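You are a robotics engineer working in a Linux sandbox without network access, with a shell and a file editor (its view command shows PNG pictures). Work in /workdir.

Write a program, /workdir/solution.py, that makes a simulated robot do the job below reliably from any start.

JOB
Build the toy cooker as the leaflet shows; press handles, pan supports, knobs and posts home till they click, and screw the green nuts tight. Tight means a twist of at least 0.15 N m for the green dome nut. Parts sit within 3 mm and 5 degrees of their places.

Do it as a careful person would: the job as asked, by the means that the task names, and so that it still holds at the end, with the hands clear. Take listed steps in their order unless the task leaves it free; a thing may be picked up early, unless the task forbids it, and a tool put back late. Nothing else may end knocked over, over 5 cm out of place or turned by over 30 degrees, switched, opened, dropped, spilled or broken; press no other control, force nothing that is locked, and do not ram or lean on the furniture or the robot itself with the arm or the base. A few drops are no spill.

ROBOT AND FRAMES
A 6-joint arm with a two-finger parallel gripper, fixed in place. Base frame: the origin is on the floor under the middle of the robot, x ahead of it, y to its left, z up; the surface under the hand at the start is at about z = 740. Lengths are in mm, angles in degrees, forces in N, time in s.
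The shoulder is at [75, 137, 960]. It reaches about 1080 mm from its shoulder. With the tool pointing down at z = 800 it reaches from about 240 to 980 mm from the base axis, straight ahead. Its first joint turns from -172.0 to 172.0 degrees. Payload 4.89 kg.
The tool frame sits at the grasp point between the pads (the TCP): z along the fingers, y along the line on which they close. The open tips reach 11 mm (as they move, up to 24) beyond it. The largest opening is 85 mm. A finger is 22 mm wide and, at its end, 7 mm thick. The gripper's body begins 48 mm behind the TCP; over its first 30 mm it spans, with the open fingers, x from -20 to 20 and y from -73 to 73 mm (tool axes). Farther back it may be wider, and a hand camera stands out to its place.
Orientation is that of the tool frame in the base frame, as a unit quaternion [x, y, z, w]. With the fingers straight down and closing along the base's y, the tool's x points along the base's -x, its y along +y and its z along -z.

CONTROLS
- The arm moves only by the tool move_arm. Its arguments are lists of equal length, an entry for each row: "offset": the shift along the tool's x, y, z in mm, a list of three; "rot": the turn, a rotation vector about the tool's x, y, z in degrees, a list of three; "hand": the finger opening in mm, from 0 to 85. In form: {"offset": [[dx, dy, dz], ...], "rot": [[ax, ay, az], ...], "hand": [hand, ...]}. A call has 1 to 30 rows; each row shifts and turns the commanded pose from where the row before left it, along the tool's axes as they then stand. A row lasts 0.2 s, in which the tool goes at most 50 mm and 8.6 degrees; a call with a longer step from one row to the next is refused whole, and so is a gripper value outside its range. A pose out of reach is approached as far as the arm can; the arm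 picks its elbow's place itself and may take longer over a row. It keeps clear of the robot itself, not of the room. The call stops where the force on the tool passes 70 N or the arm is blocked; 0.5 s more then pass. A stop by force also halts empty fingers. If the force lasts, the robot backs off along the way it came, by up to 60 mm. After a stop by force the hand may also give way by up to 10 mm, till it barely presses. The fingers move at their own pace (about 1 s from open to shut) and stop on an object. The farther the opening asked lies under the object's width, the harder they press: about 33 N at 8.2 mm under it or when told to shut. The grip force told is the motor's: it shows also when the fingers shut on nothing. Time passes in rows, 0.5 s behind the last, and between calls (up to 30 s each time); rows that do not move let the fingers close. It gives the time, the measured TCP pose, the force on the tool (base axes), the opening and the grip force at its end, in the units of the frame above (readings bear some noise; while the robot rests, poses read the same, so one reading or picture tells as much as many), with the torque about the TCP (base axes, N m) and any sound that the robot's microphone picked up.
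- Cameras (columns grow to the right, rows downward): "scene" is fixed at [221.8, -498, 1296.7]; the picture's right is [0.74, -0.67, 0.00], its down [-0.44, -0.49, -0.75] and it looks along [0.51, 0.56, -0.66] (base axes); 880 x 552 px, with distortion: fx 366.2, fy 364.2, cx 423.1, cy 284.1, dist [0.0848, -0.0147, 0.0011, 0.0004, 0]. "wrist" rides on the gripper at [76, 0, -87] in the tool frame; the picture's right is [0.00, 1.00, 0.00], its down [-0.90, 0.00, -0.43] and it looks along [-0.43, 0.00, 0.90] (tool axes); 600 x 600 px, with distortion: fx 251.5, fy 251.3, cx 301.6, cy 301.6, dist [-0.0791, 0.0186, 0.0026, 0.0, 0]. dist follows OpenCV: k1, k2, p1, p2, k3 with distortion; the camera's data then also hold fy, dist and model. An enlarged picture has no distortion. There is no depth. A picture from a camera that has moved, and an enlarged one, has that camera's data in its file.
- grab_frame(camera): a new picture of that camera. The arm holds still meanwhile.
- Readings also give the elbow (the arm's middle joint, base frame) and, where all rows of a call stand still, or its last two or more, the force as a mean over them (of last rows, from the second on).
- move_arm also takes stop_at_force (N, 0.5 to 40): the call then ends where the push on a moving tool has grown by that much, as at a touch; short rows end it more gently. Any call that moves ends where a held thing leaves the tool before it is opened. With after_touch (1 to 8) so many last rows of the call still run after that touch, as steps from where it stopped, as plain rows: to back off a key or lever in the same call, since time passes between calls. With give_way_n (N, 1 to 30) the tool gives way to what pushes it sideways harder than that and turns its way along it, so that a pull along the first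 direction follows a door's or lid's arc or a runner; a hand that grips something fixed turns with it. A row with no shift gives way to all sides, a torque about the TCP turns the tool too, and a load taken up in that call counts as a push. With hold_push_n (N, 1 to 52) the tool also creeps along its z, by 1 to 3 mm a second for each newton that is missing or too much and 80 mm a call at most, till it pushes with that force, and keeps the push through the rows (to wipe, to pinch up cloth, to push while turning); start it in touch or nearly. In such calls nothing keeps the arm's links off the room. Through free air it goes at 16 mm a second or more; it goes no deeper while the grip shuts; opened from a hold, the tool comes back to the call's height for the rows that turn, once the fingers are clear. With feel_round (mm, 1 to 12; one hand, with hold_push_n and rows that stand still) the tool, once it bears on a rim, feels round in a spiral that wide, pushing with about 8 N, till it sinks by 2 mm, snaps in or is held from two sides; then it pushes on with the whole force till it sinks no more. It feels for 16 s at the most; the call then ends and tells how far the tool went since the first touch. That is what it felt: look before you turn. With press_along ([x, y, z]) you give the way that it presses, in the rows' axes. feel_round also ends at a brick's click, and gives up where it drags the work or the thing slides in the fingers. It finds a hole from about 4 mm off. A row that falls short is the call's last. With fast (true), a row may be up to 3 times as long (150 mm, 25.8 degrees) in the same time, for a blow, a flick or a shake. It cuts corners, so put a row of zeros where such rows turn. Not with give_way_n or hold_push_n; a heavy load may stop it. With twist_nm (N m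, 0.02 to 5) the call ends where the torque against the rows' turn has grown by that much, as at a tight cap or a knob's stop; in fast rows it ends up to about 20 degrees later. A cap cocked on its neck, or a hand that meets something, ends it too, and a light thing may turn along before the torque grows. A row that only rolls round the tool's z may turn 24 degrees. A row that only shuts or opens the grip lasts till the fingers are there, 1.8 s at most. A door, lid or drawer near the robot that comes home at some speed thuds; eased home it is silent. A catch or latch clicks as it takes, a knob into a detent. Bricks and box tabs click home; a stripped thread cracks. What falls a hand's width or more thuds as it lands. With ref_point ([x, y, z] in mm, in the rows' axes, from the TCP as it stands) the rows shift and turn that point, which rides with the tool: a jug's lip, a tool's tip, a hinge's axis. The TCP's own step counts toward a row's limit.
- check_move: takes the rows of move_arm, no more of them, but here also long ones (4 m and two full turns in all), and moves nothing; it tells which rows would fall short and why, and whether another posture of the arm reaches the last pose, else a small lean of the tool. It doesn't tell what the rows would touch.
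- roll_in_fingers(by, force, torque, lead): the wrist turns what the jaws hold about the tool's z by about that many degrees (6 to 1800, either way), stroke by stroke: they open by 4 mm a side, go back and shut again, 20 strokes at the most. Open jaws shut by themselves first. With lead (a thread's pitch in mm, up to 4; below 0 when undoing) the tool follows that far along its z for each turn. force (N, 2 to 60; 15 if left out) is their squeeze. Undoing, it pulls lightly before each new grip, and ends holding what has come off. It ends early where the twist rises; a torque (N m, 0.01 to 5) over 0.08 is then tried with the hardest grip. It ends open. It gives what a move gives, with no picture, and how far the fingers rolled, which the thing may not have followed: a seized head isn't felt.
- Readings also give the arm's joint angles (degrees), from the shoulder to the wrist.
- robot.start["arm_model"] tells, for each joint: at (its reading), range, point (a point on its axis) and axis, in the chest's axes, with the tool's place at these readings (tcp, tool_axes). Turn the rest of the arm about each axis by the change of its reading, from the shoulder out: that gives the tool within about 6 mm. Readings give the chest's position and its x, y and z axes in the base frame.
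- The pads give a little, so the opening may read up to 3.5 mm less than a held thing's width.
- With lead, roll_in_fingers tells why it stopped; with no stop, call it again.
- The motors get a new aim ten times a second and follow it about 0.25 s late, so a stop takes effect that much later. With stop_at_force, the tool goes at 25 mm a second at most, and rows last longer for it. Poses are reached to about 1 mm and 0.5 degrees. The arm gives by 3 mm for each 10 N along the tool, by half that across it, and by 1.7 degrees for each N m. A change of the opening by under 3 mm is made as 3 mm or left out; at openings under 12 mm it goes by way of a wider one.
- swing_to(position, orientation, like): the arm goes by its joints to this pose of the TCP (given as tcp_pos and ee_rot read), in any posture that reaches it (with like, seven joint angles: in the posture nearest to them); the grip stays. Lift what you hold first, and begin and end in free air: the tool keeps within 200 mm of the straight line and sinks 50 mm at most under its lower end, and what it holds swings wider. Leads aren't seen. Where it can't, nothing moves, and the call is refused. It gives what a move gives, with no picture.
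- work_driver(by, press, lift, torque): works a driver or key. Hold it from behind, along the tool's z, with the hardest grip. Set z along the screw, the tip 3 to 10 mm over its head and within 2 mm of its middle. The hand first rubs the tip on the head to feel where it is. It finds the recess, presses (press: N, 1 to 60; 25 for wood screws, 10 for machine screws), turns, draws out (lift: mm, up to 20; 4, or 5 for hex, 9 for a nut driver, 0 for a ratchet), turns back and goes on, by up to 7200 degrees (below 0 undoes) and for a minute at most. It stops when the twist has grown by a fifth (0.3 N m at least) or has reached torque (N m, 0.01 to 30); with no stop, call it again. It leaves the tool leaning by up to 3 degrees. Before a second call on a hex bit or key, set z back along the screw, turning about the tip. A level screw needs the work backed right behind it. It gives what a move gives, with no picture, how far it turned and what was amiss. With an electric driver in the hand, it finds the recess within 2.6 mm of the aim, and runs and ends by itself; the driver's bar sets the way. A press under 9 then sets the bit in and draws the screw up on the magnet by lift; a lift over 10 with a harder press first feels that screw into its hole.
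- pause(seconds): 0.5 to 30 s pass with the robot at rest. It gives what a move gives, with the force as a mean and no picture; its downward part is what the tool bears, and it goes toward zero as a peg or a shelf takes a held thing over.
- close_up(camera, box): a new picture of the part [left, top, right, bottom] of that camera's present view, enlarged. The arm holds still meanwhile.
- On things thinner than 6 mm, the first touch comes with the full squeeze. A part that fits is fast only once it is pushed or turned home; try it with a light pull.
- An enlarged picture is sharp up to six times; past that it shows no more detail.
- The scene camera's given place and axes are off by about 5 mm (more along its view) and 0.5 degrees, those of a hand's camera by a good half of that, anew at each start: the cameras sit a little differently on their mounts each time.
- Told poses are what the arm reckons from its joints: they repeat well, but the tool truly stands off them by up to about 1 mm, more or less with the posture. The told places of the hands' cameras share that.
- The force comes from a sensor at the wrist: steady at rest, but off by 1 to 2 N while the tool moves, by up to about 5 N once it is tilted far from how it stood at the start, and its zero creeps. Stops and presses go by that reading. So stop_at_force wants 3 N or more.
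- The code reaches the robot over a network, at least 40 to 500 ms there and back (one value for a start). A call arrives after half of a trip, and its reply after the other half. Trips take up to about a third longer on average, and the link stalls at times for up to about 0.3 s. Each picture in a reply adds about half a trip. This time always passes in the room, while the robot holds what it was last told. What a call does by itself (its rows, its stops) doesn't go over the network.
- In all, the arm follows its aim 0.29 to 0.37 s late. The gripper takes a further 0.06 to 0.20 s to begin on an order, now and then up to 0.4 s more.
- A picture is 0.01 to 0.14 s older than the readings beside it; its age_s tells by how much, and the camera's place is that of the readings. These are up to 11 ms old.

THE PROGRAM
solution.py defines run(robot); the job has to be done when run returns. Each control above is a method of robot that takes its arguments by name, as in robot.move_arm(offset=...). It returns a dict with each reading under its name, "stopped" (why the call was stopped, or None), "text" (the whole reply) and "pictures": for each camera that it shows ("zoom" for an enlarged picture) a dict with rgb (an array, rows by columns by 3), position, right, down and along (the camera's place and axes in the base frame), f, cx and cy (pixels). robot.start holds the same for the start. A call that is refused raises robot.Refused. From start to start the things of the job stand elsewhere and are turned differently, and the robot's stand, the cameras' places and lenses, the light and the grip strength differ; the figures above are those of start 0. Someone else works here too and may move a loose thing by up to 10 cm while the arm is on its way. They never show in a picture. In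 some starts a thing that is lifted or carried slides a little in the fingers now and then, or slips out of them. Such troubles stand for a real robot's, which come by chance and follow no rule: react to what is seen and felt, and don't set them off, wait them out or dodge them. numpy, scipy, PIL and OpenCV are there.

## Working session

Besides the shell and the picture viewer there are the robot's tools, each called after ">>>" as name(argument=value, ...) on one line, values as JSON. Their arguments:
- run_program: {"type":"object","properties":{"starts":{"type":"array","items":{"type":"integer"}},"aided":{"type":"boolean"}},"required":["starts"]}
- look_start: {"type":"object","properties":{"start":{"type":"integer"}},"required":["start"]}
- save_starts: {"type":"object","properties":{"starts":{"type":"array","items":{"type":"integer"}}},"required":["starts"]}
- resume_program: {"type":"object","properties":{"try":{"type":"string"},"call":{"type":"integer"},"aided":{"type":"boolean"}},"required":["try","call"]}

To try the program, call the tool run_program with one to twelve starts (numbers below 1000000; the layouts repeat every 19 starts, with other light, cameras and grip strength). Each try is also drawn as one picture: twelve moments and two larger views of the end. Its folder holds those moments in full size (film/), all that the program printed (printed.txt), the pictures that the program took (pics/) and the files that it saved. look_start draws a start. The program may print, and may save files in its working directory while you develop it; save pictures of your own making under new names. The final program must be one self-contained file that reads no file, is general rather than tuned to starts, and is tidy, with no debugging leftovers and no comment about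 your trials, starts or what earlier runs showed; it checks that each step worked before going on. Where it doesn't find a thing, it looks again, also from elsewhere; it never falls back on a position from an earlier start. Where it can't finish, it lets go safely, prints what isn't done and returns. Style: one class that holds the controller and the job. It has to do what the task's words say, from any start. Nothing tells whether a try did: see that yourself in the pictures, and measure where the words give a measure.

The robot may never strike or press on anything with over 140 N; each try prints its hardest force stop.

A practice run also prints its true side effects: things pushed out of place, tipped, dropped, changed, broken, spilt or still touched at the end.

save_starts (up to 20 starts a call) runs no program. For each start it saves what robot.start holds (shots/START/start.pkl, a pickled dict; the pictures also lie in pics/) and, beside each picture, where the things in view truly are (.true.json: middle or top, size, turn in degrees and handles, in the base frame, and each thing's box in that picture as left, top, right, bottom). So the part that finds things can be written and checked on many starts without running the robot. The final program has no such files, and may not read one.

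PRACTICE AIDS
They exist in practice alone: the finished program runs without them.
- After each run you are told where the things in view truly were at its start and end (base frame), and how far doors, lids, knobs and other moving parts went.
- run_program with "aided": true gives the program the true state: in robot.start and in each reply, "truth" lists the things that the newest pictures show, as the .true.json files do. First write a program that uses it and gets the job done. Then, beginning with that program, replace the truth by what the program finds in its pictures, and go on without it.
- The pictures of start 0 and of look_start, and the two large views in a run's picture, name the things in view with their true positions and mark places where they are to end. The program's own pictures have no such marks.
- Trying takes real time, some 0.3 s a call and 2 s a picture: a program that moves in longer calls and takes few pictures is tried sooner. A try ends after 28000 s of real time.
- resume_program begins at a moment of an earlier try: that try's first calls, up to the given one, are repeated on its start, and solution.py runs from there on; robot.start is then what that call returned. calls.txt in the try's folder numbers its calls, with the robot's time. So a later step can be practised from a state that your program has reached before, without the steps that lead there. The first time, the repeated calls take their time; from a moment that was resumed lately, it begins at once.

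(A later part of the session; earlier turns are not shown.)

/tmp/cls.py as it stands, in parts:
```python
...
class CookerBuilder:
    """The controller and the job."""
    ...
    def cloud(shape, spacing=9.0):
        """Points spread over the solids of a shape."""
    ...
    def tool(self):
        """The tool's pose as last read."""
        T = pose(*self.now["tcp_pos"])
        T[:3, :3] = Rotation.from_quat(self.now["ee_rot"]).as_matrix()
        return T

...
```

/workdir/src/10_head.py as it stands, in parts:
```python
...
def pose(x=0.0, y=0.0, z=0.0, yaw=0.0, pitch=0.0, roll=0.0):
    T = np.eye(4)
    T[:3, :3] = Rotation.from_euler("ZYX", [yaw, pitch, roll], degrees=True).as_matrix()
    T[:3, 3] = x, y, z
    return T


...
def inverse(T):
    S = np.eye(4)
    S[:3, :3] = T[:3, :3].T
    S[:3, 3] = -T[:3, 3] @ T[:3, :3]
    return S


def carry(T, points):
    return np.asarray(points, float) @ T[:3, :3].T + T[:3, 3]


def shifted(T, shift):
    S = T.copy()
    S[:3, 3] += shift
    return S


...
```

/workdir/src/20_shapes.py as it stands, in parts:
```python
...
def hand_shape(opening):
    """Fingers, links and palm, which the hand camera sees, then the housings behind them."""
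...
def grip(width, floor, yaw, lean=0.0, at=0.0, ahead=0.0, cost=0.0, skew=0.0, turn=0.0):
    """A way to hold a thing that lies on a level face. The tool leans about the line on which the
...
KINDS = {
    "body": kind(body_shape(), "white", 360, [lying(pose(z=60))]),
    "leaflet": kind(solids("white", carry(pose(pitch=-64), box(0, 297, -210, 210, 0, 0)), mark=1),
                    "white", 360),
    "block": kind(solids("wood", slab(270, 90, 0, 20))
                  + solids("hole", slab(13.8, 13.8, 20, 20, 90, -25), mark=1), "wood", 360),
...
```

```bash
cd /workdir; cat > w/t_flip.py <<'E'
exec(open('w/h.py').read())
for name,w,turn in (('support',57.6,112),('support',21.4,112),('sink',57.8,122)):
    rest=KINDS[name].rests[1]
    for lean in (-50,-46,-42,54,58,62,66):
        h=grip(w,2 if w>30 else 7,0 if w>30 else 45,lean,turn=turn); pts=CookerBuilder.cloud(hand_shape(h.ajar)[2:])
        load=inverse(h.pose)@rest.pose; turned=h.pose@pose(pitch=-h.turn)@load
        c=carry(turned,KINDS[name].corners); st=shifted(turned,-np.r_[c[:,:2].mean(0),c[:,2].min()]); tool=st@inverse(load)
        print(name,w,lean,'pick',carry(h.pose,pts)[:,2].min().round(1),'put',carry(tool,pts)[:,2].min().round(1),'tool z',tool[:3,2],'up',st[:3,2])
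E
python3 w/t_flip.py
```

```text
support 57.6 -50 pick 3.4 put 14.2 tool z [-0.88  0.   -0.47] up [-0.93 -0.    0.37]
support 57.6 -46 pick 12.3 put 6.3 tool z [-0.91  0.   -0.41] up [-0.93 -0.    0.37]
support 57.6 -42 pick 21.2 put -1.5 tool z [-0.94 -0.   -0.34] up [-0.93 -0.    0.37]
support 57.6 54 pick 22.3 put -6.6 tool z [ 0.85  0.   -0.53] up [ 0.93 -0.    0.37]
support 57.6 58 pick 14.2 put 2.3 tool z [ 0.81 -0.   -0.59] up [ 0.93 -0.    0.37]
support 57.6 62 pick 6.1 put 11.3 tool z [ 0.77  0.   -0.64] up [ 0.93 -0.    0.37]
support 57.6 66 pick -2.0 put 20.3 tool z [ 0.72  0.   -0.69] up [ 0.93 -0.    0.37]
support 21.4 -50 pick 11.1 put 8.3 tool z [-0.62 -0.62 -0.47] up [-0.66 -0.66  0.37]
support 21.4 -46 pick 20.3 put 0.2 tool z [-0.65 -0.65 -0.41] up [-0.66 -0.66  0.37]
support 21.4 -42 pick 29.4 put -7.9 tool z [-0.66 -0.66 -0.34] up [-0.66 -0.66  0.37]
support 21.4 54 pick 27.6 put -12.1 tool z [ 0.6   0.6  -0.53] up [0.66 0.66 0.37]
support 21.4 58 pick 21.5 put -3.0 tool z [ 0.57  0.57 -0.59] up [0.66 0.66 0.37]
support 21.4 62 pick 13.1 put 6.2 tool z [ 0.54  0.54 -0.64] up [0.66 0.66 0.37]
support 21.4 66 pick 4.7 put 15.4 tool z [ 0.51  0.51 -0.69] up [0.66 0.66 0.37]
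sink 57.8 -50 pick 3.3 put 9.3 tool z [-0.95  0.   -0.31] up [-0.85 -0.    0.53]
sink 57.8 -46 pick 12.3 put 1.7 tool z [-0.97  0.   -0.24] up [-0.85 -0.    0.53]
sink 57.8 -42 pick 21.2 put -5.6 tool z [-0.98 -0.   -0.17] up [-0.85 -0.    0.53]
sink 57.8 54 pick 22.3 put -15.0 tool z [ 0.93  0.   -0.37] up [ 0.85 -0.    0.53]
sink 57.8 58 pick 14.2 put -4.7 tool z [ 0.9  -0.   -0.44] up [ 0.85 -0.    0.53]
sink 57.8 62 pick 6.1 put 4.0 tool z [ 0.87  0.   -0.5 ] up [ 0.85 -0.    0.53]
sink 57.8 66 pick -2.0 put 12.8 tool z [ 0.83  0.   -0.56] up [ 0.85 -0.    0.53]
```

```bash
cd /workdir && wc -l src/* && cat w/build.sh && cat w/ed.py && cat src/10_head* src/20_shapes* src/30_arm*
```

```text
    67 src/10_head.py
   272 src/20_shapes.py
   321 src/30_arm.py
   277 src/40_vision.py
   337 src/50_survey.py
   114 src/60_plan.py
   311 src/70_hands.py
    76 src/80_job.py
    34 src/dev_drop.py
    16 src/dev_nut.py
     4 src/dev_run.py
     6 src/dev_run1.py
    30 src/dev_run2.py
     6 src/dev_soft.py
    27 src/dev_survey.py
    49 src/dev_tail.py
  1947 total
#!/bin/bash
cd /workdir; cat src/[1-8]0_*.py src/dev_tail.py "$@" > solution.py; python3 -m py_compile solution.py && wc -l solution.py
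import os; os.chdir('/workdir')
def sub(p,a,b):
    p=[f'src/{f}' for f in sorted(os.listdir('src')) if f.startswith(str(p))][0]
    s=open(p).read(); assert s.count(a)==1,(p,a,s.count(a)); open(p,'w').write(s.replace(a,b))
def func(p,name,new):
    """replaces a method"""
    import re
    p=[f'src/{f}' for f in sorted(os.listdir('src')) if f.startswith(str(p))][0]
    s=open(p).read(); m=re.search(r'^(    @staticmethod\n)?    def %s\(.*?(?=^    (def |@|# --)|\Z)'%name,s,re.S|re.M); assert m,name
    end=m.end()==len(s)
    open(p,'w').write(s[:m.start()]+(new.strip('\n')+('\n' if end else '\n\n') if new else '')+s[m.end():])
"""Builds the toy cooker from its parts, as the leaflet shows.

Lengths are in mm and angles in degrees. A pose is a 4 x 4 matrix. A shape is a list of convex
solids, each given by its corners; the same shapes serve to find things in the hand camera's
pictures and to keep the hand clear of them.
"""
import contextlib
import itertools
from types import SimpleNamespace

import cv2
import numpy as np
from scipy import ndimage
from scipy.optimize import least_squares
from scipy.spatial.transform import Rotation


def pose(x=0.0, y=0.0, z=0.0, yaw=0.0, pitch=0.0, roll=0.0):
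    T = np.eye(4)
    T[:3, :3] = Rotation.from_euler("ZYX", [yaw, pitch, roll], degrees=True).as_matrix()
    T[:3, 3] = x, y, z
    return T


def twist(v):
    """The pose for a shift and a rotation vector."""
    T = np.eye(4)
    T[:3, :3] = cv2.Rodrigues(np.radians(np.asarray(v[3:], float)))[0]
    T[:3, 3] = v[:3]
    return T


def untwist(T):
    return np.r_[T[:3, 3], Rotation.from_matrix(T[:3, :3]).as_rotvec(degrees=True)]


def inverse(T):
    S = np.eye(4)
    S[:3, :3] = T[:3, :3].T
    S[:3, 3] = -T[:3, 3] @ T[:3, :3]
    return S


def carry(T, points):
    return np.asarray(points, float) @ T[:3, :3].T + T[:3, 3]


def shifted(T, shift):
    S = T.copy()
    S[:3, 3] += shift
    return S


def yaw_of(T):
    return np.degrees(np.arctan2(T[1, 0], T[0, 0]))


def apart(A, B):
    """Distance and angle between two poses."""
    v = untwist(inverse(A) @ B)
    return np.linalg.norm(v[:3]), np.linalg.norm(v[3:])


UP = np.array([0.0, 0.0, 1.0])
DOWN = pose(pitch=180)
FAR = 90.0
WRIST_RADIUS, FOREARM_RADIUS = 46.0, 63.0


# ---------------------------------------------------------------------------------------- shapes

def box(x0, x1, y0, y1, z0, z1):
    return np.array(list(itertools.product((x0, x1), (y0, y1), (z0, z1))), float)


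def slab(length, width, z0, z1, x=0.0, y=0.0):
    return box(x - length / 2, x + length / 2, y - width / 2, y + width / 2, z0, z1)


def lathe(profile, x=0.0, y=0.0, sides=36):
    a = np.arange(sides) * 2 * np.pi / sides
    return np.concatenate([np.c_[x + r * np.cos(a), y + r * np.sin(a), np.full(sides, z)]
                           for r, z in profile])


def rounded(length, width, radius, z):
    ring = lathe([(radius, z)], sides=32) @ pose(yaw=5.6)[:3, :3]
    return ring + np.sign(ring) * [length / 2 - radius, width / 2 - radius, 0]


def tube(path, radius):
    ball = lathe([(radius * np.cos(a), radius * np.sin(a)) for a in np.linspace(-1.4, 1.4, 9)],
                 sides=16)
    return [np.r_[ball + a, ball + b] for a, b in zip(path, path[1:])]


def solids(paint, *corner_sets, mark=0):
    """A mark is a flat patch, such as a dot or the mouth of a hole, that faces up (1) or down (-1)."""
    return [SimpleNamespace(corners=c, paint=paint, mark=mark) for c in corner_sets]


def bore(radius, z, mark):
    return solids("hole", lathe([(radius, z)]), mark=mark)


def through(radius, height, x=0.0):
    return (solids("any", lathe([(radius, height)], x), mark=1)
            + solids("any", lathe([(radius, 0)], x), mark=-1))


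def spout_shape():
    quarter = np.linspace(0, np.pi / 2, 4)
    path = np.array([(0, 0, 29)]
                    + [(0, -13.3 * (1 - np.cos(a)), 40.5 + 13.3 * np.sin(a)) for a in quarter]
                    + [(0, -26.3 - 8 * np.sin(a), 45.8 + 8 * np.cos(a)) for a in quarter])
    return (solids("wood", slab(11.9, 11.9, -15, 0))
            + solids("steel", lathe([(10.2, 0), (10.2, 4), (8.8, 6)]),
                     lathe([(8.8, 0), (8.8, 28), (7.8, 29)]),
                     lathe([(4.9, 37.3), (4.9, 46)], y=-34.3), *tube(path, 5)))


PEGS = solids("wood", *[lathe([(4, 0), (4, 8.6), (2.7, 10)], x, y, 16)
                        for x, y in ((-128, 25), (-42, 25), (33, -62), (108, -62))],
              *[lathe(profile, x, 12, 20) for x in (33, 108)
                for profile in ([(7, 0), (7, 8), (5.5, 9.5)], [(4, 9), (4, 17.2), (2.7, 18.5)])])


def body_shape():
    dots = [lathe([(0.87 + 0.28 * i, 0)], x + 19.8 * np.cos(a), -62 + 19.8 * np.sin(a), sides=12)
            for x in (33, 108) for i, a in enumerate(np.radians(222 - 44 * np.arange(7)))]
    holes = [slab(82.8, 55.9, 0, 0, -85, -35), slab(12.6, 12.6, 0, 0, -85, 25),
             slab(16.6, 12.6, 0, 0, -132, 78), slab(16.6, 12.6, 0, 0, 132, 78)]
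    return (solids("white", slab(300, 190, -18, 0), mark=1) + solids("hole", *holes, mark=1)
            + solids("red", *dots, mark=1) + PEGS)


def finger_tip(opening):
    """How far the finger tips reach beyond the TCP."""
    return 11.0 + 0.935 * (np.sqrt(57.15 ** 2 - (opening / 2 - 4.9) ** 2) - 43.04)


def hand_shape(opening):
    """Fingers, links and palm, which the hand camera sees, then the housings behind them."""
    tip, half = finger_tip(opening), opening / 2
    pad = np.r_[box(-11, 11, half, half + 7, tip, tip),
                box(-11, 11, half, half + 13, tip - 20, tip - 38)]
    links = np.r_[box(-14, 14, half + 4, half + 22, tip - 38, tip - 38),
                  box(-20, 20, half + 2, half + 32, tip - 54, tip - 62),
                  box(-20, 20, 10, 45 + 0.65 * half, -75, -75)]
    return solids("dark", pad, pad * [1, -1, 1], links, links * [1, -1, 1],
                  box(-20, 20, -40, 40, -48, -78), lathe([(40, -78), (40, -200)], sides=12),
                  box(-62, 62, -20, 20, -85, -135),
                  carry(pose(76, 0, -87, pitch=-25.5), box(-18, 18, -20, 20, -32, 0)))


def grip(width, floor, yaw, lean=0.0, at=0.0, ahead=0.0, cost=0.0, skew=0.0, turn=0.0):
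    """A way to hold a thing that lies on a level face. The tool leans about the line on which the
    fingers close, with the pads' lowest corner at the height floor, at a place along the thing's
    x and so far ahead of it. If the fingers come askew (approach), they swing the thing into line
    (pose) as they close. turn is how far the thing is turned over before it is laid down."""
    side = np.sign(lean)
    T = (pose(ahead + side * 11 * (1 - abs(lean) / 45), 0, floor, pitch=180 + lean)
         @ pose(11 * side, 0, -finger_tip(width - 2)))
    span = (width + 22 * abs(np.sin(np.radians(skew)))) / np.cos(np.radians(skew))
    return SimpleNamespace(pose=pose(at, yaw=yaw) @ T, approach=pose(at, yaw=yaw + skew) @ T,
                           width=width, ajar=min(max(span + 14, 24), 85), lean=lean, skew=skew,
                           turn=turn * side, cost=cost)


LEANS = (0, -12, 12, -21, 21, -28, 28, -34, 34, -42, 42)
ANY_YAW = range(0, 360, 15)


def grips(width, floor, yaws=(0, 180), leans=LEANS, at=0.0, ahead=0.0, cost=0.0, skews=(0,)):
    return [grip(width, floor, yaw, lean, at, ahead, cost + abs(lean) / 2 + abs(skew) / 3, skew)
            for lean in leans for yaw in yaws for skew in skews]


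def tipping(width, reach, yaws=(0,), floor=2.0):
    """Grips for turning a thing over by a right angle. The fingers point, up to reach, toward the
    side that is to go down, and lean the other way when it is down."""
    found = []
    for side, lean, cost in ((1, 45, 0), (1, 52, 1), (-1, 45, 1), (-1, 36, 2), (1, 58, 3)):
        ahead = 22 * np.cos(np.radians(lean)) - reach - 11 * (1 - lean / 45)
        found += [grip(width, floor, yaw + 90 * (side + 1), side * lean, 0, side * ahead, cost, turn=90)
                  for yaw in yaws]
    return found


def toppling(width, floor, yaws, turn):
    """Grips for turning a thing so far past its edge that it sinks onto its other face."""
    return [grip(width, floor, yaw, side * (turn / 2 + more), cost=abs(more), turn=turn)
            for more in (0, -5, 5) for side in (1, -1) for yaw in yaws]


def cramped(holds):
    """The same grips for tight places: less open, off the thing's middle and higher up."""
    found = []
    for hold, ahead, up in itertools.product(holds, (0, -6, 6), (0, 6)):
        level = np.cross(hold.pose[:3, 1], UP)
        T = shifted(hold.pose, ahead * level + up * UP)
        if not hold.skew:
            found.append(SimpleNamespace(**dict(vars(hold), pose=T, approach=T, ajar=hold.width + 8,
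                                                cost=hold.cost / 3 + abs(ahead) / 2 + up / 2)))
    return found


def lying(T, holds=(), tips=(), spares=()):
    """A way in which a thing rests, with the grips for it. If it has to be turned over before it
    can go to its seat, tips are the grips for that. Spares only serve to get it into the open."""
    return SimpleNamespace(pose=T, holds=holds, tips=tips, spares=spares)


def round_rests(radius, height, flat=True):
    """Upright, on its side and, if it has a flat top, upside down."""
    width = 2 * radius
    rests = [lying(np.eye(4), grips(width, 3, ANY_YAW)),
             lying(pose(z=radius, pitch=-90), grips(width, radius - 8, at=-6, skews=(0, -15, 15)),
                   tipping(width, -2, floor=max(radius - 15, 2)),
                   grips(height, radius - 9, (90, 270), at=-height / 2))]
    if flat:
        rests.append(lying(pose(z=height, roll=180), rests[0].holds,
                           tipping(width, radius - 2, ANY_YAW)))
    return rests


def kind(shape, paint, turn, rests=(lying(np.eye(4)),), entry=0.0, clicks=False, count=1, flip=0.0):
    """turn: the smallest turn that leaves it looking the same (0 if round); entry: how far over
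    its seat it first meets it; flip: its height, if it is the same upside down."""
    corners = np.concatenate([s.corners for s in shape])
    twins = [pose(yaw=yaw) for yaw in range(0, 360, turn or 2)]
    twins += [T @ pose(z=flip, roll=180) for T in twins if flip]
    return SimpleNamespace(shape=shape, paint=paint, turn=turn, rests=rests, entry=entry,
                           clicks=clicks, count=count, twins=np.array(twins), corners=corners,
                           middle=(corners.min(0) + corners.max(0)) / 2, span=np.ptp(corners, axis=0).max(),
                           radius=np.linalg.norm(corners, axis=1).max() + 10)


HANDLE = lathe([(11.9, 0), (11.9, 15), (11.1, 17.2), (9, 18)])
DOME = [(12.9, 0)] + [(12.9 * np.cos(a), 12 + 13.5 * np.sin(a)) for a in np.linspace(0, 1.5, 7)]
SPOUT_GRIPS = (tipping(18.6, -5) + grips(18.6, 2, at=-16, cost=8, skews=(0, -15, 15))
               + grips(20, 2, at=-6, cost=9, skews=(-28, 28, -42, 42)))
SUPPORT_GRIPS = (grips(30, 3, range(45, 360, 90), (0,)) + grips(57.6, 2.5, range(0, 360, 90), cost=6)
                 + grips(21.4, 7, range(45, 360, 90), (-34, 34, -40, 40), cost=12))
ARM_GRIPS = [g for yaw in range(0, 360, 90) for ahead in (-27, 27)
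             for g in grips(5.6, 3, (yaw,), ahead=ahead, cost=10)]
RAIL_GRIPS = (grips(34, 2, ahead=-20)
              + [g for x in (-115, -70, 70, 115) for g in grips(34, 2, at=x, cost=abs(x) / 10)])
KINDS = {
    "body": kind(body_shape(), "white", 360, [lying(pose(z=60))]),
    "leaflet": kind(solids("white", carry(pose(pitch=-64), box(0, 297, -210, 210, 0, 0)), mark=1),
                    "white", 360),
    "block": kind(solids("wood", slab(270, 90, 0, 20))
                  + solids("hole", slab(13.8, 13.8, 20, 20, 90, -25), mark=1), "wood", 360),
    "rail": kind(solids("blue", slab(300, 34, 0, 10)) + through(3.6, 10, -132) + through(3.6, 10, 132),
                 "blue", 180, [lying(np.eye(4), RAIL_GRIPS)], entry=19, flip=10),
    "ring": kind(solids("red", lathe([(28, 0), (28, 9.2), (27.2, 10)])) + through(7.6, 10),
                 "red", 0, round_rests(28, 10, False), entry=18.5, count=2, flip=10),
    "sink": kind(solids("steel", np.r_[rounded(84.6, 57.8, 8.5, 32), rounded(84.6, 57.8, 8.5, 30),
                                       rounded(74.5, 52, 8, 0)]) + bore(7.2, 5, 1), "steel", 180,
                 [lying(np.eye(4), grips(57.8, 22, skews=(0, -15, 15))),
                  lying(pose(z=32, roll=180), grips(57.8, 2), toppling(57.8, 2, (0, 180), 122))], entry=18),
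    "support": kind(solids("dark", lathe([(10.7, 0), (10.7, 11.5)]), slab(57.6, 5.6, 1, 12.8),
                           slab(5.6, 57.6, 1, 12.8)) + bore(4.3, 0, -1), "dark", 90,
                    [lying(np.eye(4), SUPPORT_GRIPS, spares=ARM_GRIPS),
                     lying(pose(z=13.4, roll=180), SUPPORT_GRIPS,
                           toppling(57.6, 2, range(0, 360, 90), 116), ARM_GRIPS)],
                    entry=8.5, clicks=True, count=2),
    "spout": kind(spout_shape(), "steel", 360,
                  [lying(pose(z=10.8, pitch=-4.2, roll=6 * side) @ pose(roll=90 * (side - 1))
                         @ pose(pitch=-90), SPOUT_GRIPS) for side in (1, -1)], entry=15),
    "knob": kind(solids("yellow", lathe([(15, 0), (15, 15.5), (12.7, 18)])) + bore(4.3, 0, -1),
                 "yellow", 0, round_rests(14.8, 18), entry=10, clicks=True, count=2),
    "red handle": kind(solids("red", HANDLE) + bore(4.3, 0, -1), "red", 0, round_rests(12, 18),
                       entry=10, clicks=True),
    "blue handle": kind(solids("blue", HANDLE) + bore(4.3, 0, -1), "blue", 0, round_rests(12, 18),
                        entry=10, clicks=True),
    "nut": kind(solids("green", lathe(DOME)) + bore(3.3, 0, -1), "green", 0, round_rests(13, 25.5, False),
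                entry=9, count=2),
    "post": kind(solids("wood", slab(22, 6.6, 0, 90, y=-6.6), slab(22, 6.6, 0, 90, y=6.6),
                        slab(12, 8, 0, 90), slab(16, 12, -15, 0))
                 + solids("stud", lathe([(3, 90), (3, 108), (2, 109)])), "wood", 180,
                 [lying(np.eye(4), grips(20, 56))]
                 + [lying(pose(z=21 - width / 2, pitch=-90) @ pose(yaw=yaw),
                          tipping(width, -40) + grips(width, 3, at=-45, cost=8, skews=(0, -15, 15)))
                    for width, yaw in ((20, 0), (22, 90))], entry=15, clicks=True, count=2),
    "panel": kind(solids("wood", slab(250, 5, 0, 88)), "wood", 180,
                  [lying(np.eye(4), grips(5, 60, ahead=-20)), lying(pose(0, 44, 2.5, roll=90))],
< truncated lines 320-374 >
...not work as meant; it may work when tried again."""


class CookerBuilder:
    """The controller and the job."""

    def __init__(self, robot):
        self.robot = robot
        self.now = robot.start
        self.aim = self.tool()
        self.opening = 85.0
        self.held = None
        self.clicks = 0
        self.things = []
        self.lost = None
        self.blocked = []
        self.tours = 0
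        self.surveyed = False
        self.unsure = False
        self.table = None
        self.table_z = 740.0
        self.table_colour = np.zeros(3, np.float32)
        self.lens = robot.start["pictures"]["wrist"]
        self.mounts = [inverse(self.aim) @ self.told_camera(self.lens)]
        self.mount = self.mounts[0]
        self.mount_error = np.eye(4)
        self.clouds = {}
        self.read_arm_model(robot.start["arm_model"])

    # ------------------------------------------------------------------------------- kinematics

    def read_arm_model(self, model):
        point, axis = np.array(model["point"]), np.array(model["axis"])
        side = axis[1]
        flat = point - np.outer(point @ side, side)
        self.shoulder = np.array(self.now["chest position"]) + point[0]
        self.side_offset = (point[5] - point[0]) @ side
        self.upper_arm, self.forearm = (np.linalg.norm(flat[b] - flat[a]) for a, b in ((1, 3), (3, 4)))
        self.wrist_length = abs((point[6] - point[4]) @ axis[5])
        self.hand_length = (np.array(model["tcp"]) - point[5]) @ axis[6]
        self.joint_range = np.array(model["range"])[[0, 1, 3, 4, 5, 6]] + [4, -4]
        self.joint_range[2, 0] = 12
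        self.joint_range[4] = 25, 155

    def joints_for(self, T, slack=0.0):
        """The six joint angles for a tool pose, or None if it is out of reach."""
        x, z = T[:3, 0], T[:3, 2]
        w = T[:3, 3] - self.hand_length * z - self.shoulder
        if np.hypot(w[0], w[1]) < self.side_offset + 60:
            return None
        base = np.arctan2(w[1], w[0]) - np.arcsin(self.side_offset / np.hypot(w[0], w[1]))
        out = np.array([np.cos(base), np.sin(base), 0])
        side = np.array([-out[1], out[0], 0])
        lean = np.arctan2(z @ out, -z[2])
        back = -np.cos(lean) * out - np.sin(lean) * UP
        c = w + self.wrist_length * back
        r, h, a, b = c @ out, c[2], self.upper_arm, self.forearm
        bend = (r * r + h * h - a * a - b * b) / (2 * a * b)
        if abs(bend) > 1 + slack / 100:
            return None
        bend = np.clip(bend, -1, 1)
        elbow = np.arccos(bend)
        lift = np.arctan2(r, h) - np.arctan2(b * np.sin(elbow), a + b * bend)
        q = np.degrees([base, lift, elbow, lift + elbow + lean, np.arccos(np.clip(z @ side, -1, 1)),
                        np.arctan2(-T[:3, 1] @ back, x @ back)])
        low, high = self.joint_range.T
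        return q if np.all((q >= low - slack) & (q <= high + slack)) else None

    def frames_at(self, q):
        """The poses of the elbow, the first wrist joint and the tool."""
        elbow = pose(*self.shoulder, yaw=q[0], pitch=q[1]) @ pose(z=self.upper_arm, pitch=q[2])
        wrist = elbow @ pose(z=self.forearm, pitch=-q[3])
        tool = (wrist @ pose(self.wrist_length, self.side_offset, roll=90 - q[4]) @ DOWN
                @ pose(z=self.hand_length, yaw=q[5]))
        return elbow, wrist, tool

    # -------------------------------------------------------------------------------- clearance

    FACES = np.r_[lathe([(1, 0)], sides=12), [UP, -UP], lathe([(0.9, 0.436)], sides=4)]

    @staticmethod
    def cloud(shape, spacing=9.0):
        """Points spread over the solids of a shape."""
        points = []
        for solid in shape:
            c = solid.corners
            c = c[np.random.default_rng(0).permutation(len(c))[:24]]
            a, b = np.triu_indices(len(c), 1)
            t = np.linspace(0, 1, int(np.ptp(c, axis=0).max() / spacing) + 2)[:, None, None]
            p = (c[a] * t + c[b] * (1 - t)).reshape(-1, 3)
            points += [c, p[np.unique(np.floor(p / spacing), axis=0, return_index=True)[1]]]
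        return np.concatenate(points)

    def hand_cloud(self, opening):
        key = round(opening)
        if key not in self.clouds:
            hand = hand_shape(key)
            self.clouds[key] = np.r_[self.cloud(hand[:2], 5), self.cloud(hand[2:], 14)]
        return self.clouds[key]

    def part_cloud(self, name):
        if name not in self.clouds:
            self.clouds[name] = self.cloud(KINDS[name].shape)
        return self.clouds[name]

    def others(self, *but):
        return [thing for thing in self.things if not any(thing is other for other in but)]

    def faces(self, name):
        """For each solid of a thing, how far it reaches in each of the directions FACES."""
        if ("faces", name) not in self.clouds:
            self.clouds["faces", name] = np.array([(s.corners @ self.FACES.T).max(0) for s in bulk(name)])
        return self.clouds["faces", name]

    def gap(self, points, thing, close=False):
        """Each point's distance from a thing, up to FAR. In close work, room over its top counts
        for more, since heights are known best."""
        gaps, faces = np.full(len(points), FAR), self.faces(thing.name)
        heights = carry(inverse(thing.pose), points) @ self.FACES.T
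        near = (heights - faces.max(0)).max(1) < FAR
        beyond = heights[near, None] - faces
        if close:
            beyond[..., 12] = self.headroom(beyond[..., 12])
        gaps[near] = np.minimum(beyond.max(2).min(1), FAR)
        return gaps

    @staticmethod
    def headroom(height):
        return np.where(height > 0, 12 * height, height)

    def distance(self, points, ignore=(), close=False):
        """Each point's distance from the nearest thing or wall, up to FAR."""
        nearest = np.full(len(points), FAR)
        if self.table is not None:
            local = carry(inverse(self.table.pose), points)
            nearest = np.minimum(nearest, self.table.half[0] - local[:, 0])
            nearest = np.minimum(nearest, self.table.half[1] + 70 - abs(local[:, 1]))
        low, high = points.min(0), points.max(0)
        for thing in self.others(*ignore):
            away = np.linalg.norm(thing.pose[:3, 3] - np.clip(thing.pose[:3, 3], low, high))
            if away < KINDS[thing.name].radius + FAR:
                nearest = np.minimum(nearest, self.gap(points, thing, close))
        return nearest

    def clearance(self, T, opening, ignore=(), load=False, close=False):
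        """The room round the arm and hand (and its load) at a pose; -inf if out of reach."""
        q = self.joints_for(T)
        if q is None:
            return -np.inf
        hand = carry(T, self.hand_cloud(opening))
        behind = (hand - T[:3, 3]) @ T[:3, 2] < -30
        tips, housings = hand[~behind], hand[behind]
        if load and self.held:
            tips = np.r_[tips, carry(T @ self.held.pose, self.part_cloud(self.held.name))]
        elbow, wrist, _ = self.frames_at(q)
        links = np.r_[carry(T, np.linspace([0, 0, -200], [0, 0, -self.hand_length - 25], 3)),
                      carry(wrist, np.linspace([0, -25, 0], [0, self.side_offset, 0], 5)),
                      carry(wrist, np.linspace([-25, self.side_offset, 0], [70, self.side_offset, 0], 4)),
                      carry(elbow, np.linspace([0, 7, 90], [0, 7, self.forearm], 16))]
        arm = np.minimum(self.distance(links), links[:, 2] - self.table_z)
        arm = np.where(arm < FAR, arm - np.repeat([WRIST_RADIUS, FOREARM_RADIUS], [12, 16]), FAR)
        return min(self.distance(tips, ignore, close).min(), self.distance(housings, ignore).min(),
                   self.headroom(tips[:, 2].min() - self.table_z), housings[:, 2].min() - self.table_z,
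                   arm.min())

    # ----------------------------------------------------------------------------------- motion

    def tool(self):
        """The tool's pose as last read."""
        T = pose(*self.now["tcp_pos"])
        T[:3, :3] = Rotation.from_quat(self.now["ee_rot"]).as_matrix()
        return T

    def call(self, control, **arguments):
        """Uses a control, listens for clicks and notes when the load is lost."""
        self.now = getattr(self.robot, control)(**arguments)
        self.clicks += "snap" in self.now["text"]
        held = self.held
        if held and ("left the tool" in self.now["text"] or not self.grips(held.hold)):
            self.held, self.aim = None, self.tool()
            self.lost = self.thing(held.name, self.aim @ held.pose)
            raise Setback(f"the {held.name} slipped out of the fingers")
        return self.now

    def grips(self, hold):
        return self.now["grip_width"] > max(hold.width - 7.5, 1.5)

    def send(self, path, still=2, **options):
        """Goes through the poses of a path, a row each. With options that feel for something, it
        tells whether that stopped it."""
        path = list(path) or [self.aim]
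        path += path[-1:] * still
        for first in range(0, len(path), 30):
            batch = path[first:first + 30]
            rows = np.array([untwist(inverse(a) @ b) for a, b in zip([self.aim] + batch, batch)])
            rows = np.round(rows, 5) + 0.0
            self.call("move_arm", offset=rows[:, :3].tolist(), rot=rows[:, 3:].tolist(),
                      hand=[float(self.opening)] * len(rows), **options)
            self.aim = batch[-1]
            if self.now["stopped"] or "hold_push_n" in options:
                self.aim = self.tool()
            if self.now["stopped"] and not options:
                raise Setback("the arm was stopped")
            if self.now["stopped"] or options and "leant on" in self.now["text"]:
                return True
        return False

    @staticmethod
    def line(A, B, step=40.0):
        v = untwist(inverse(A) @ B)
        n = int(max(np.linalg.norm(v[:3]) / step, np.linalg.norm(v[3:]) / 7.5)) + 1
        return [A @ twist(v * (i + 1) / n) for i in range(n)]

    def move(self, T, step=40.0, **options):
        return self.send(self.line(self.aim, T, step), **options)

    def arc(self, A, B, step):
        """The path on which the joints turn evenly."""
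        qa, qb = self.joints_for(A, slack=12), self.joints_for(B, slack=12)
        if qa is None or qb is None:
            raise Setback("a pose is out of reach")
        for n in itertools.count(len(self.line(A, B, step))):
            path = [self.frames_at(qa + (qb - qa) * (i + 1) / n)[2] for i in range(n)]
            gaps = np.array([apart(a, b) for a, b in zip([A] + path, path)])
            if gaps[:, 0].max() <= step + 4 and gaps[:, 1].max() <= 8:
                return path

    def raised(self, T, z, pull=0.0):
        """T at the height z, drawn toward the shoulder by pull or as the reach demands."""
        inward = (self.shoulder - T[:3, 3]) * [1, 1, 0]
        for more in range(0, 240, 15):
            S = shifted(T, (z - T[2, 3]) * UP + (pull + more) * inward / np.linalg.norm(inward))
            if self.joints_for(S) is not None:
                break
        return S

    def route(self, A, B, step):
        """A path from A to B over what is in the way. A load is carried low, so that it would not
        fall far; the empty hand goes high."""
        def room(T):
            return self.clearance(T, self.opening, load=True)

        ends = min(room(A), room(B))
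        far = np.linalg.norm((A - B)[:2, 3]) > 70
        wanted = 24.0 if far else np.clip(ends - 2, 4, 24)
        lowest = self.table_z + (190 if far and not self.held else 42)
        points = self.hand_cloud(self.opening)
        if self.held:
            points = np.r_[points, carry(self.held.pose, self.part_cloud(self.held.name))]
        across, best, best_room = [A] + self.arc(A, B, step), None, -np.inf
        for pull in (0, 50, 120):
            heights = []
            for T in across:
                floor = max(min(A[2, 3], B[2, 3]), lowest - (points @ T[2, :3]).min())
                rooms = {}
                for z in floor + np.arange(0, 320, 12):
                    rooms[z] = room(self.raised(T, z, pull))
                    if rooms[z] >= wanted:
                        break
                heights.append(max(rooms, key=rooms.get))
            heights[0], heights[-1] = max(heights[0], A[2, 3]), max(heights[-1], B[2, 3])
            rows = np.arange(len(across))
            slope = 0.9 * step * np.maximum(abs(rows - rows[:, None]) - (3 if far else 1), 0)
            stops = [self.raised(T, z, pull) for T, z in zip(across, (heights - slope).max(1))]
            path = [T for a, b in zip([A] + stops, stops + [B]) if max(apart(a, b)) > 0.01
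                    for T in self.line(a, b, 48)]
            least = min(map(room, path), default=ends)
            if least > best_room:
                best, best_room = path, least
            if least >= min(ends - 3, wanted - 8):
                break
        if best_room < min(ends - 3, 4):
            raise Setback("no free way for the arm")
        return best

    def descend(self, path):
        """Goes down a path slowly, so as to stop at a touch."""
        if self.send(path, still=3, stop_at_force=10):
            self.move(shifted(self.aim, 15 * UP))
            raise Setback("something is in the way")

    def lower(self, T):
        self.descend(self.line(self.aim, T))

    def travel(self, T):
        """Goes to a pose in free air."""
        if apart(self.aim, self.tool())[0] > 2:
            self.aim = self.tool()
        path = self.route(self.aim, T, 30.0 if self.held else 40.0)
        steps = np.diff([S[:3, 3] for S in [self.aim] + path], axis=0)
        steep = -steps[:, 2] > np.linalg.norm(steps[:, :2], axis=1) + 2
        level = len(path) - np.argmin(np.r_[steep[::-1], False])
        if level:
            self.send(path[:level], still=3 * (level == len(path)))
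        if level < len(path):
            self.descend(path[level:])

    def trim(self, T, within=0.5, lever=30.0):
        """Corrects the aim till the tool, and what lies a lever's length from it, reads as being
        where the pose T has it."""
        for _ in range(7):
            miss = untwist(shifted(self.tool(), -T[:3, 3]) @ inverse(shifted(T, -T[:3, 3])))
            swing = lever * np.radians(abs(miss[5]))
            if np.linalg.norm(miss[:3] * [1, 1, 0.3]) + swing / 2 < within and max(abs(miss[3:])) < within:
                break
            error = untwist(inverse(self.tool()) @ T)
            self.move(self.aim @ twist(error * (1.0 if np.linalg.norm(error[:3]) > 1.5 else 0.6)))

    def set_fingers(self, opening):
        self.opening = float(np.clip(opening, 0, 85))
        self.send([], still=3)
        for _ in range(4):
            before = self.now["grip_width"]
            if abs(before - self.opening) < 1.5:
                break
            self.send([], still=1)
            if abs(self.now["grip_width"] - before) < 0.3:
                break
```

```bash
cd /workdir && cat src/60_plan*
```

```text
    # --------------------------------------------------------------------------------- planning

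    def lookout(self, thing, T):
        """The pose back from a grip at which the finger tips are clear over the thing."""
        top = carry(thing.pose, self.part_cloud(thing.name))[:, 2].max()
        return T @ pose(z=-max(55, (top + 40 - T[2, 3]) / max(-T[2, 2], 0.4)))

    def room_along(self, poses, opening, ignore=()):
        room = np.inf
        for T in poses:
            if room > 0:
                room = min(room, self.clearance(T, opening, ignore, close=True))
        return room

    def room_to_take(self, thing, hold, ignore=()):
        T = self.footing(thing) @ hold.approach
        room = self.room_along((T, self.lookout(thing, T), shifted(T, 30 * UP)), hold.ajar, [thing, *ignore])
        if room > 0 and hold.skew:
            own = self.gap(carry(T, self.hand_cloud(hold.ajar)), thing).min()
            room = room if own > 3 else min(room, own)
        return room

    def best_seat(self, name, seat, load, ajar):
        """Of the turns that give the same seat, the one with most room for the hand, which
        bears the part at the pose load; and that room."""
        what, body = KINDS[name], self.find("body")
        best, best_room, best_score = None, -np.inf, -np.inf
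        for yaw in range(0, 360, what.turn or 15):
            place = seat @ pose(yaw=yaw)
            T = body.pose @ place @ inverse(load)
            room = self.room_along((T, shifted(T, (what.entry + 25) * UP), T @ pose(z=-28)), ajar)
            if room > 0:
                score = min(room, 15) - abs(self.joints_for(T)[5]) / 60
                if score > best_score:
                    best, best_room, best_score = place, room, score
        return best, best_room

    def seat_grips(self, name, rest, seat, need, dearest):
        """The grips with which a part that rests so can be brought to its seat."""
        rooms, good = {}, []
        for hold in () if rest.tips else rest.holds:
            if hold.cost > dearest or hold.skew or (name == "nut" and hold.lean):
                continue
            key = (hold.width, hold.lean, hold.cost if KINDS[name].turn < 180 else id(hold))
            if key not in rooms:
                rooms[key] = self.best_seat(name, seat, inverse(hold.pose) @ rest.pose, hold.ajar)[1]
            if rooms[key] >= need:
                good.append(hold)
        return good

    def best_grip(self, thing, holds, need, ignore=()):
        """Of these grips, the plainest and roomiest that the thing's place allows, or None."""
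        best, best_score = None, -np.inf
        for hold in sorted(holds, key=lambda h: h.cost):
            if 6 - hold.cost <= best_score:
                break
            room = self.room_to_take(thing, hold, ignore)
            if room >= need:
                T = self.footing(thing) @ hold.approach
                tried = sum(np.linalg.norm((T - S)[:3, 3]) + 60 * np.linalg.norm((T - S)[:3, 2])
                            + 60 * np.linalg.norm(np.cross(T[:3, 1], S[:3, 1])) < 20 for S in self.blocked)
                score = min(room, 24) / 4 - hold.cost - abs(self.joints_for(T)[5]) / 200 - 15 * tried
                if score > best_score:
                    best, best_score = hold, score
        return best

    def layby(self, thing, hold, serving):
        """A pose on the free table into which a grip can lay a thing, and in which it can be taken
        in one of the grips that serving gives for its new rest."""
        name, load = thing.name, inverse(hold.pose) @ thing.rest.pose
        turned = hold.pose @ pose(pitch=-hold.turn) @ load
        corners = carry(turned, KINDS[name].corners)
        stance = shifted(turned, -np.r_[corners[:, :2].mean(0), corners[:, 2].min()])
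        holds = serving(self.thing(name, stance).rest)
        x, y = np.meshgrid(np.arange(350, 900, 25.0), np.arange(-700, 700, 25.0))
        spots = np.c_[x.ravel(), y.ravel(), np.full(x.size, self.table_z + 5)]
        reach = np.linalg.norm((spots - self.shoulder)[:, :2], axis=1)
        spots = spots[self.on_table(spots, 70) & (reach > 420) & (reach < 830)]
        worth = self.distance(spots, [thing]).clip(max=70) - np.linalg.norm(spots - thing.pose[:3, 3], axis=1) / 30
        yaws = yaw_of(self.footing(thing)) + hold.skew + np.array(sorted(range(-180, 180, 20), key=abs))
        topples = abs(hold.turn) > 90
        for _ in range(16 if holds else 0):
            spot = spots[worth.argmax()]
            worth[np.linalg.norm(spots - spot, axis=1) < 70] = -np.inf
            for yaw in yaws:
                T = pose(*spot[:2], self.table_z, yaw) @ stance
                cloud, tool = carry(T, self.part_cloud(name)), T @ inverse(load)
                if (self.on_table(cloud, 30 + 50 * topples).all()
                        and self.distance(cloud, [thing]).min() > 20 + 25 * topples
                        and self.room_along((tool, tool @ pose(z=-60), shifted(tool, 30 * UP)),
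                                            hold.ajar, [thing]) > 10
                        and (topples or self.best_grip(self.thing(name, T), holds, 12, [thing]))):
                    return T
        return None

    def plan(self, thing, seat):
        """A grip for a part, and where to lay it down first if no grip serves both its place
        and its seat; None if there is no way."""
        name, rest = thing.name, thing.rest
        standing = name in ("post", "panel") and rest is KINDS[name].rests[0]
        for need, dearest, tight in ((5.0, 5, False), (3.0, 25, False), (3.0, 25, True)):
            def serving(rest):
                return rest.tips or self.seat_grips(name, rest, seat, need / 2, dearest)

            ways = [cramped([*rest.holds, *rest.spares])] if tight else [serving(rest), rest.holds]
            for holds in ways[:not tight] if standing else ways:
                hold = self.best_grip(thing, holds, need)
                if hold and holds is ways[0] and not (tight or rest.tips):
                    return SimpleNamespace(thing=thing, hold=hold, layby=None)
                layby = self.layby(thing, hold, serving) if hold else None
                if layby is not None:
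                    return SimpleNamespace(thing=thing, hold=hold, layby=layby)
        return None
```

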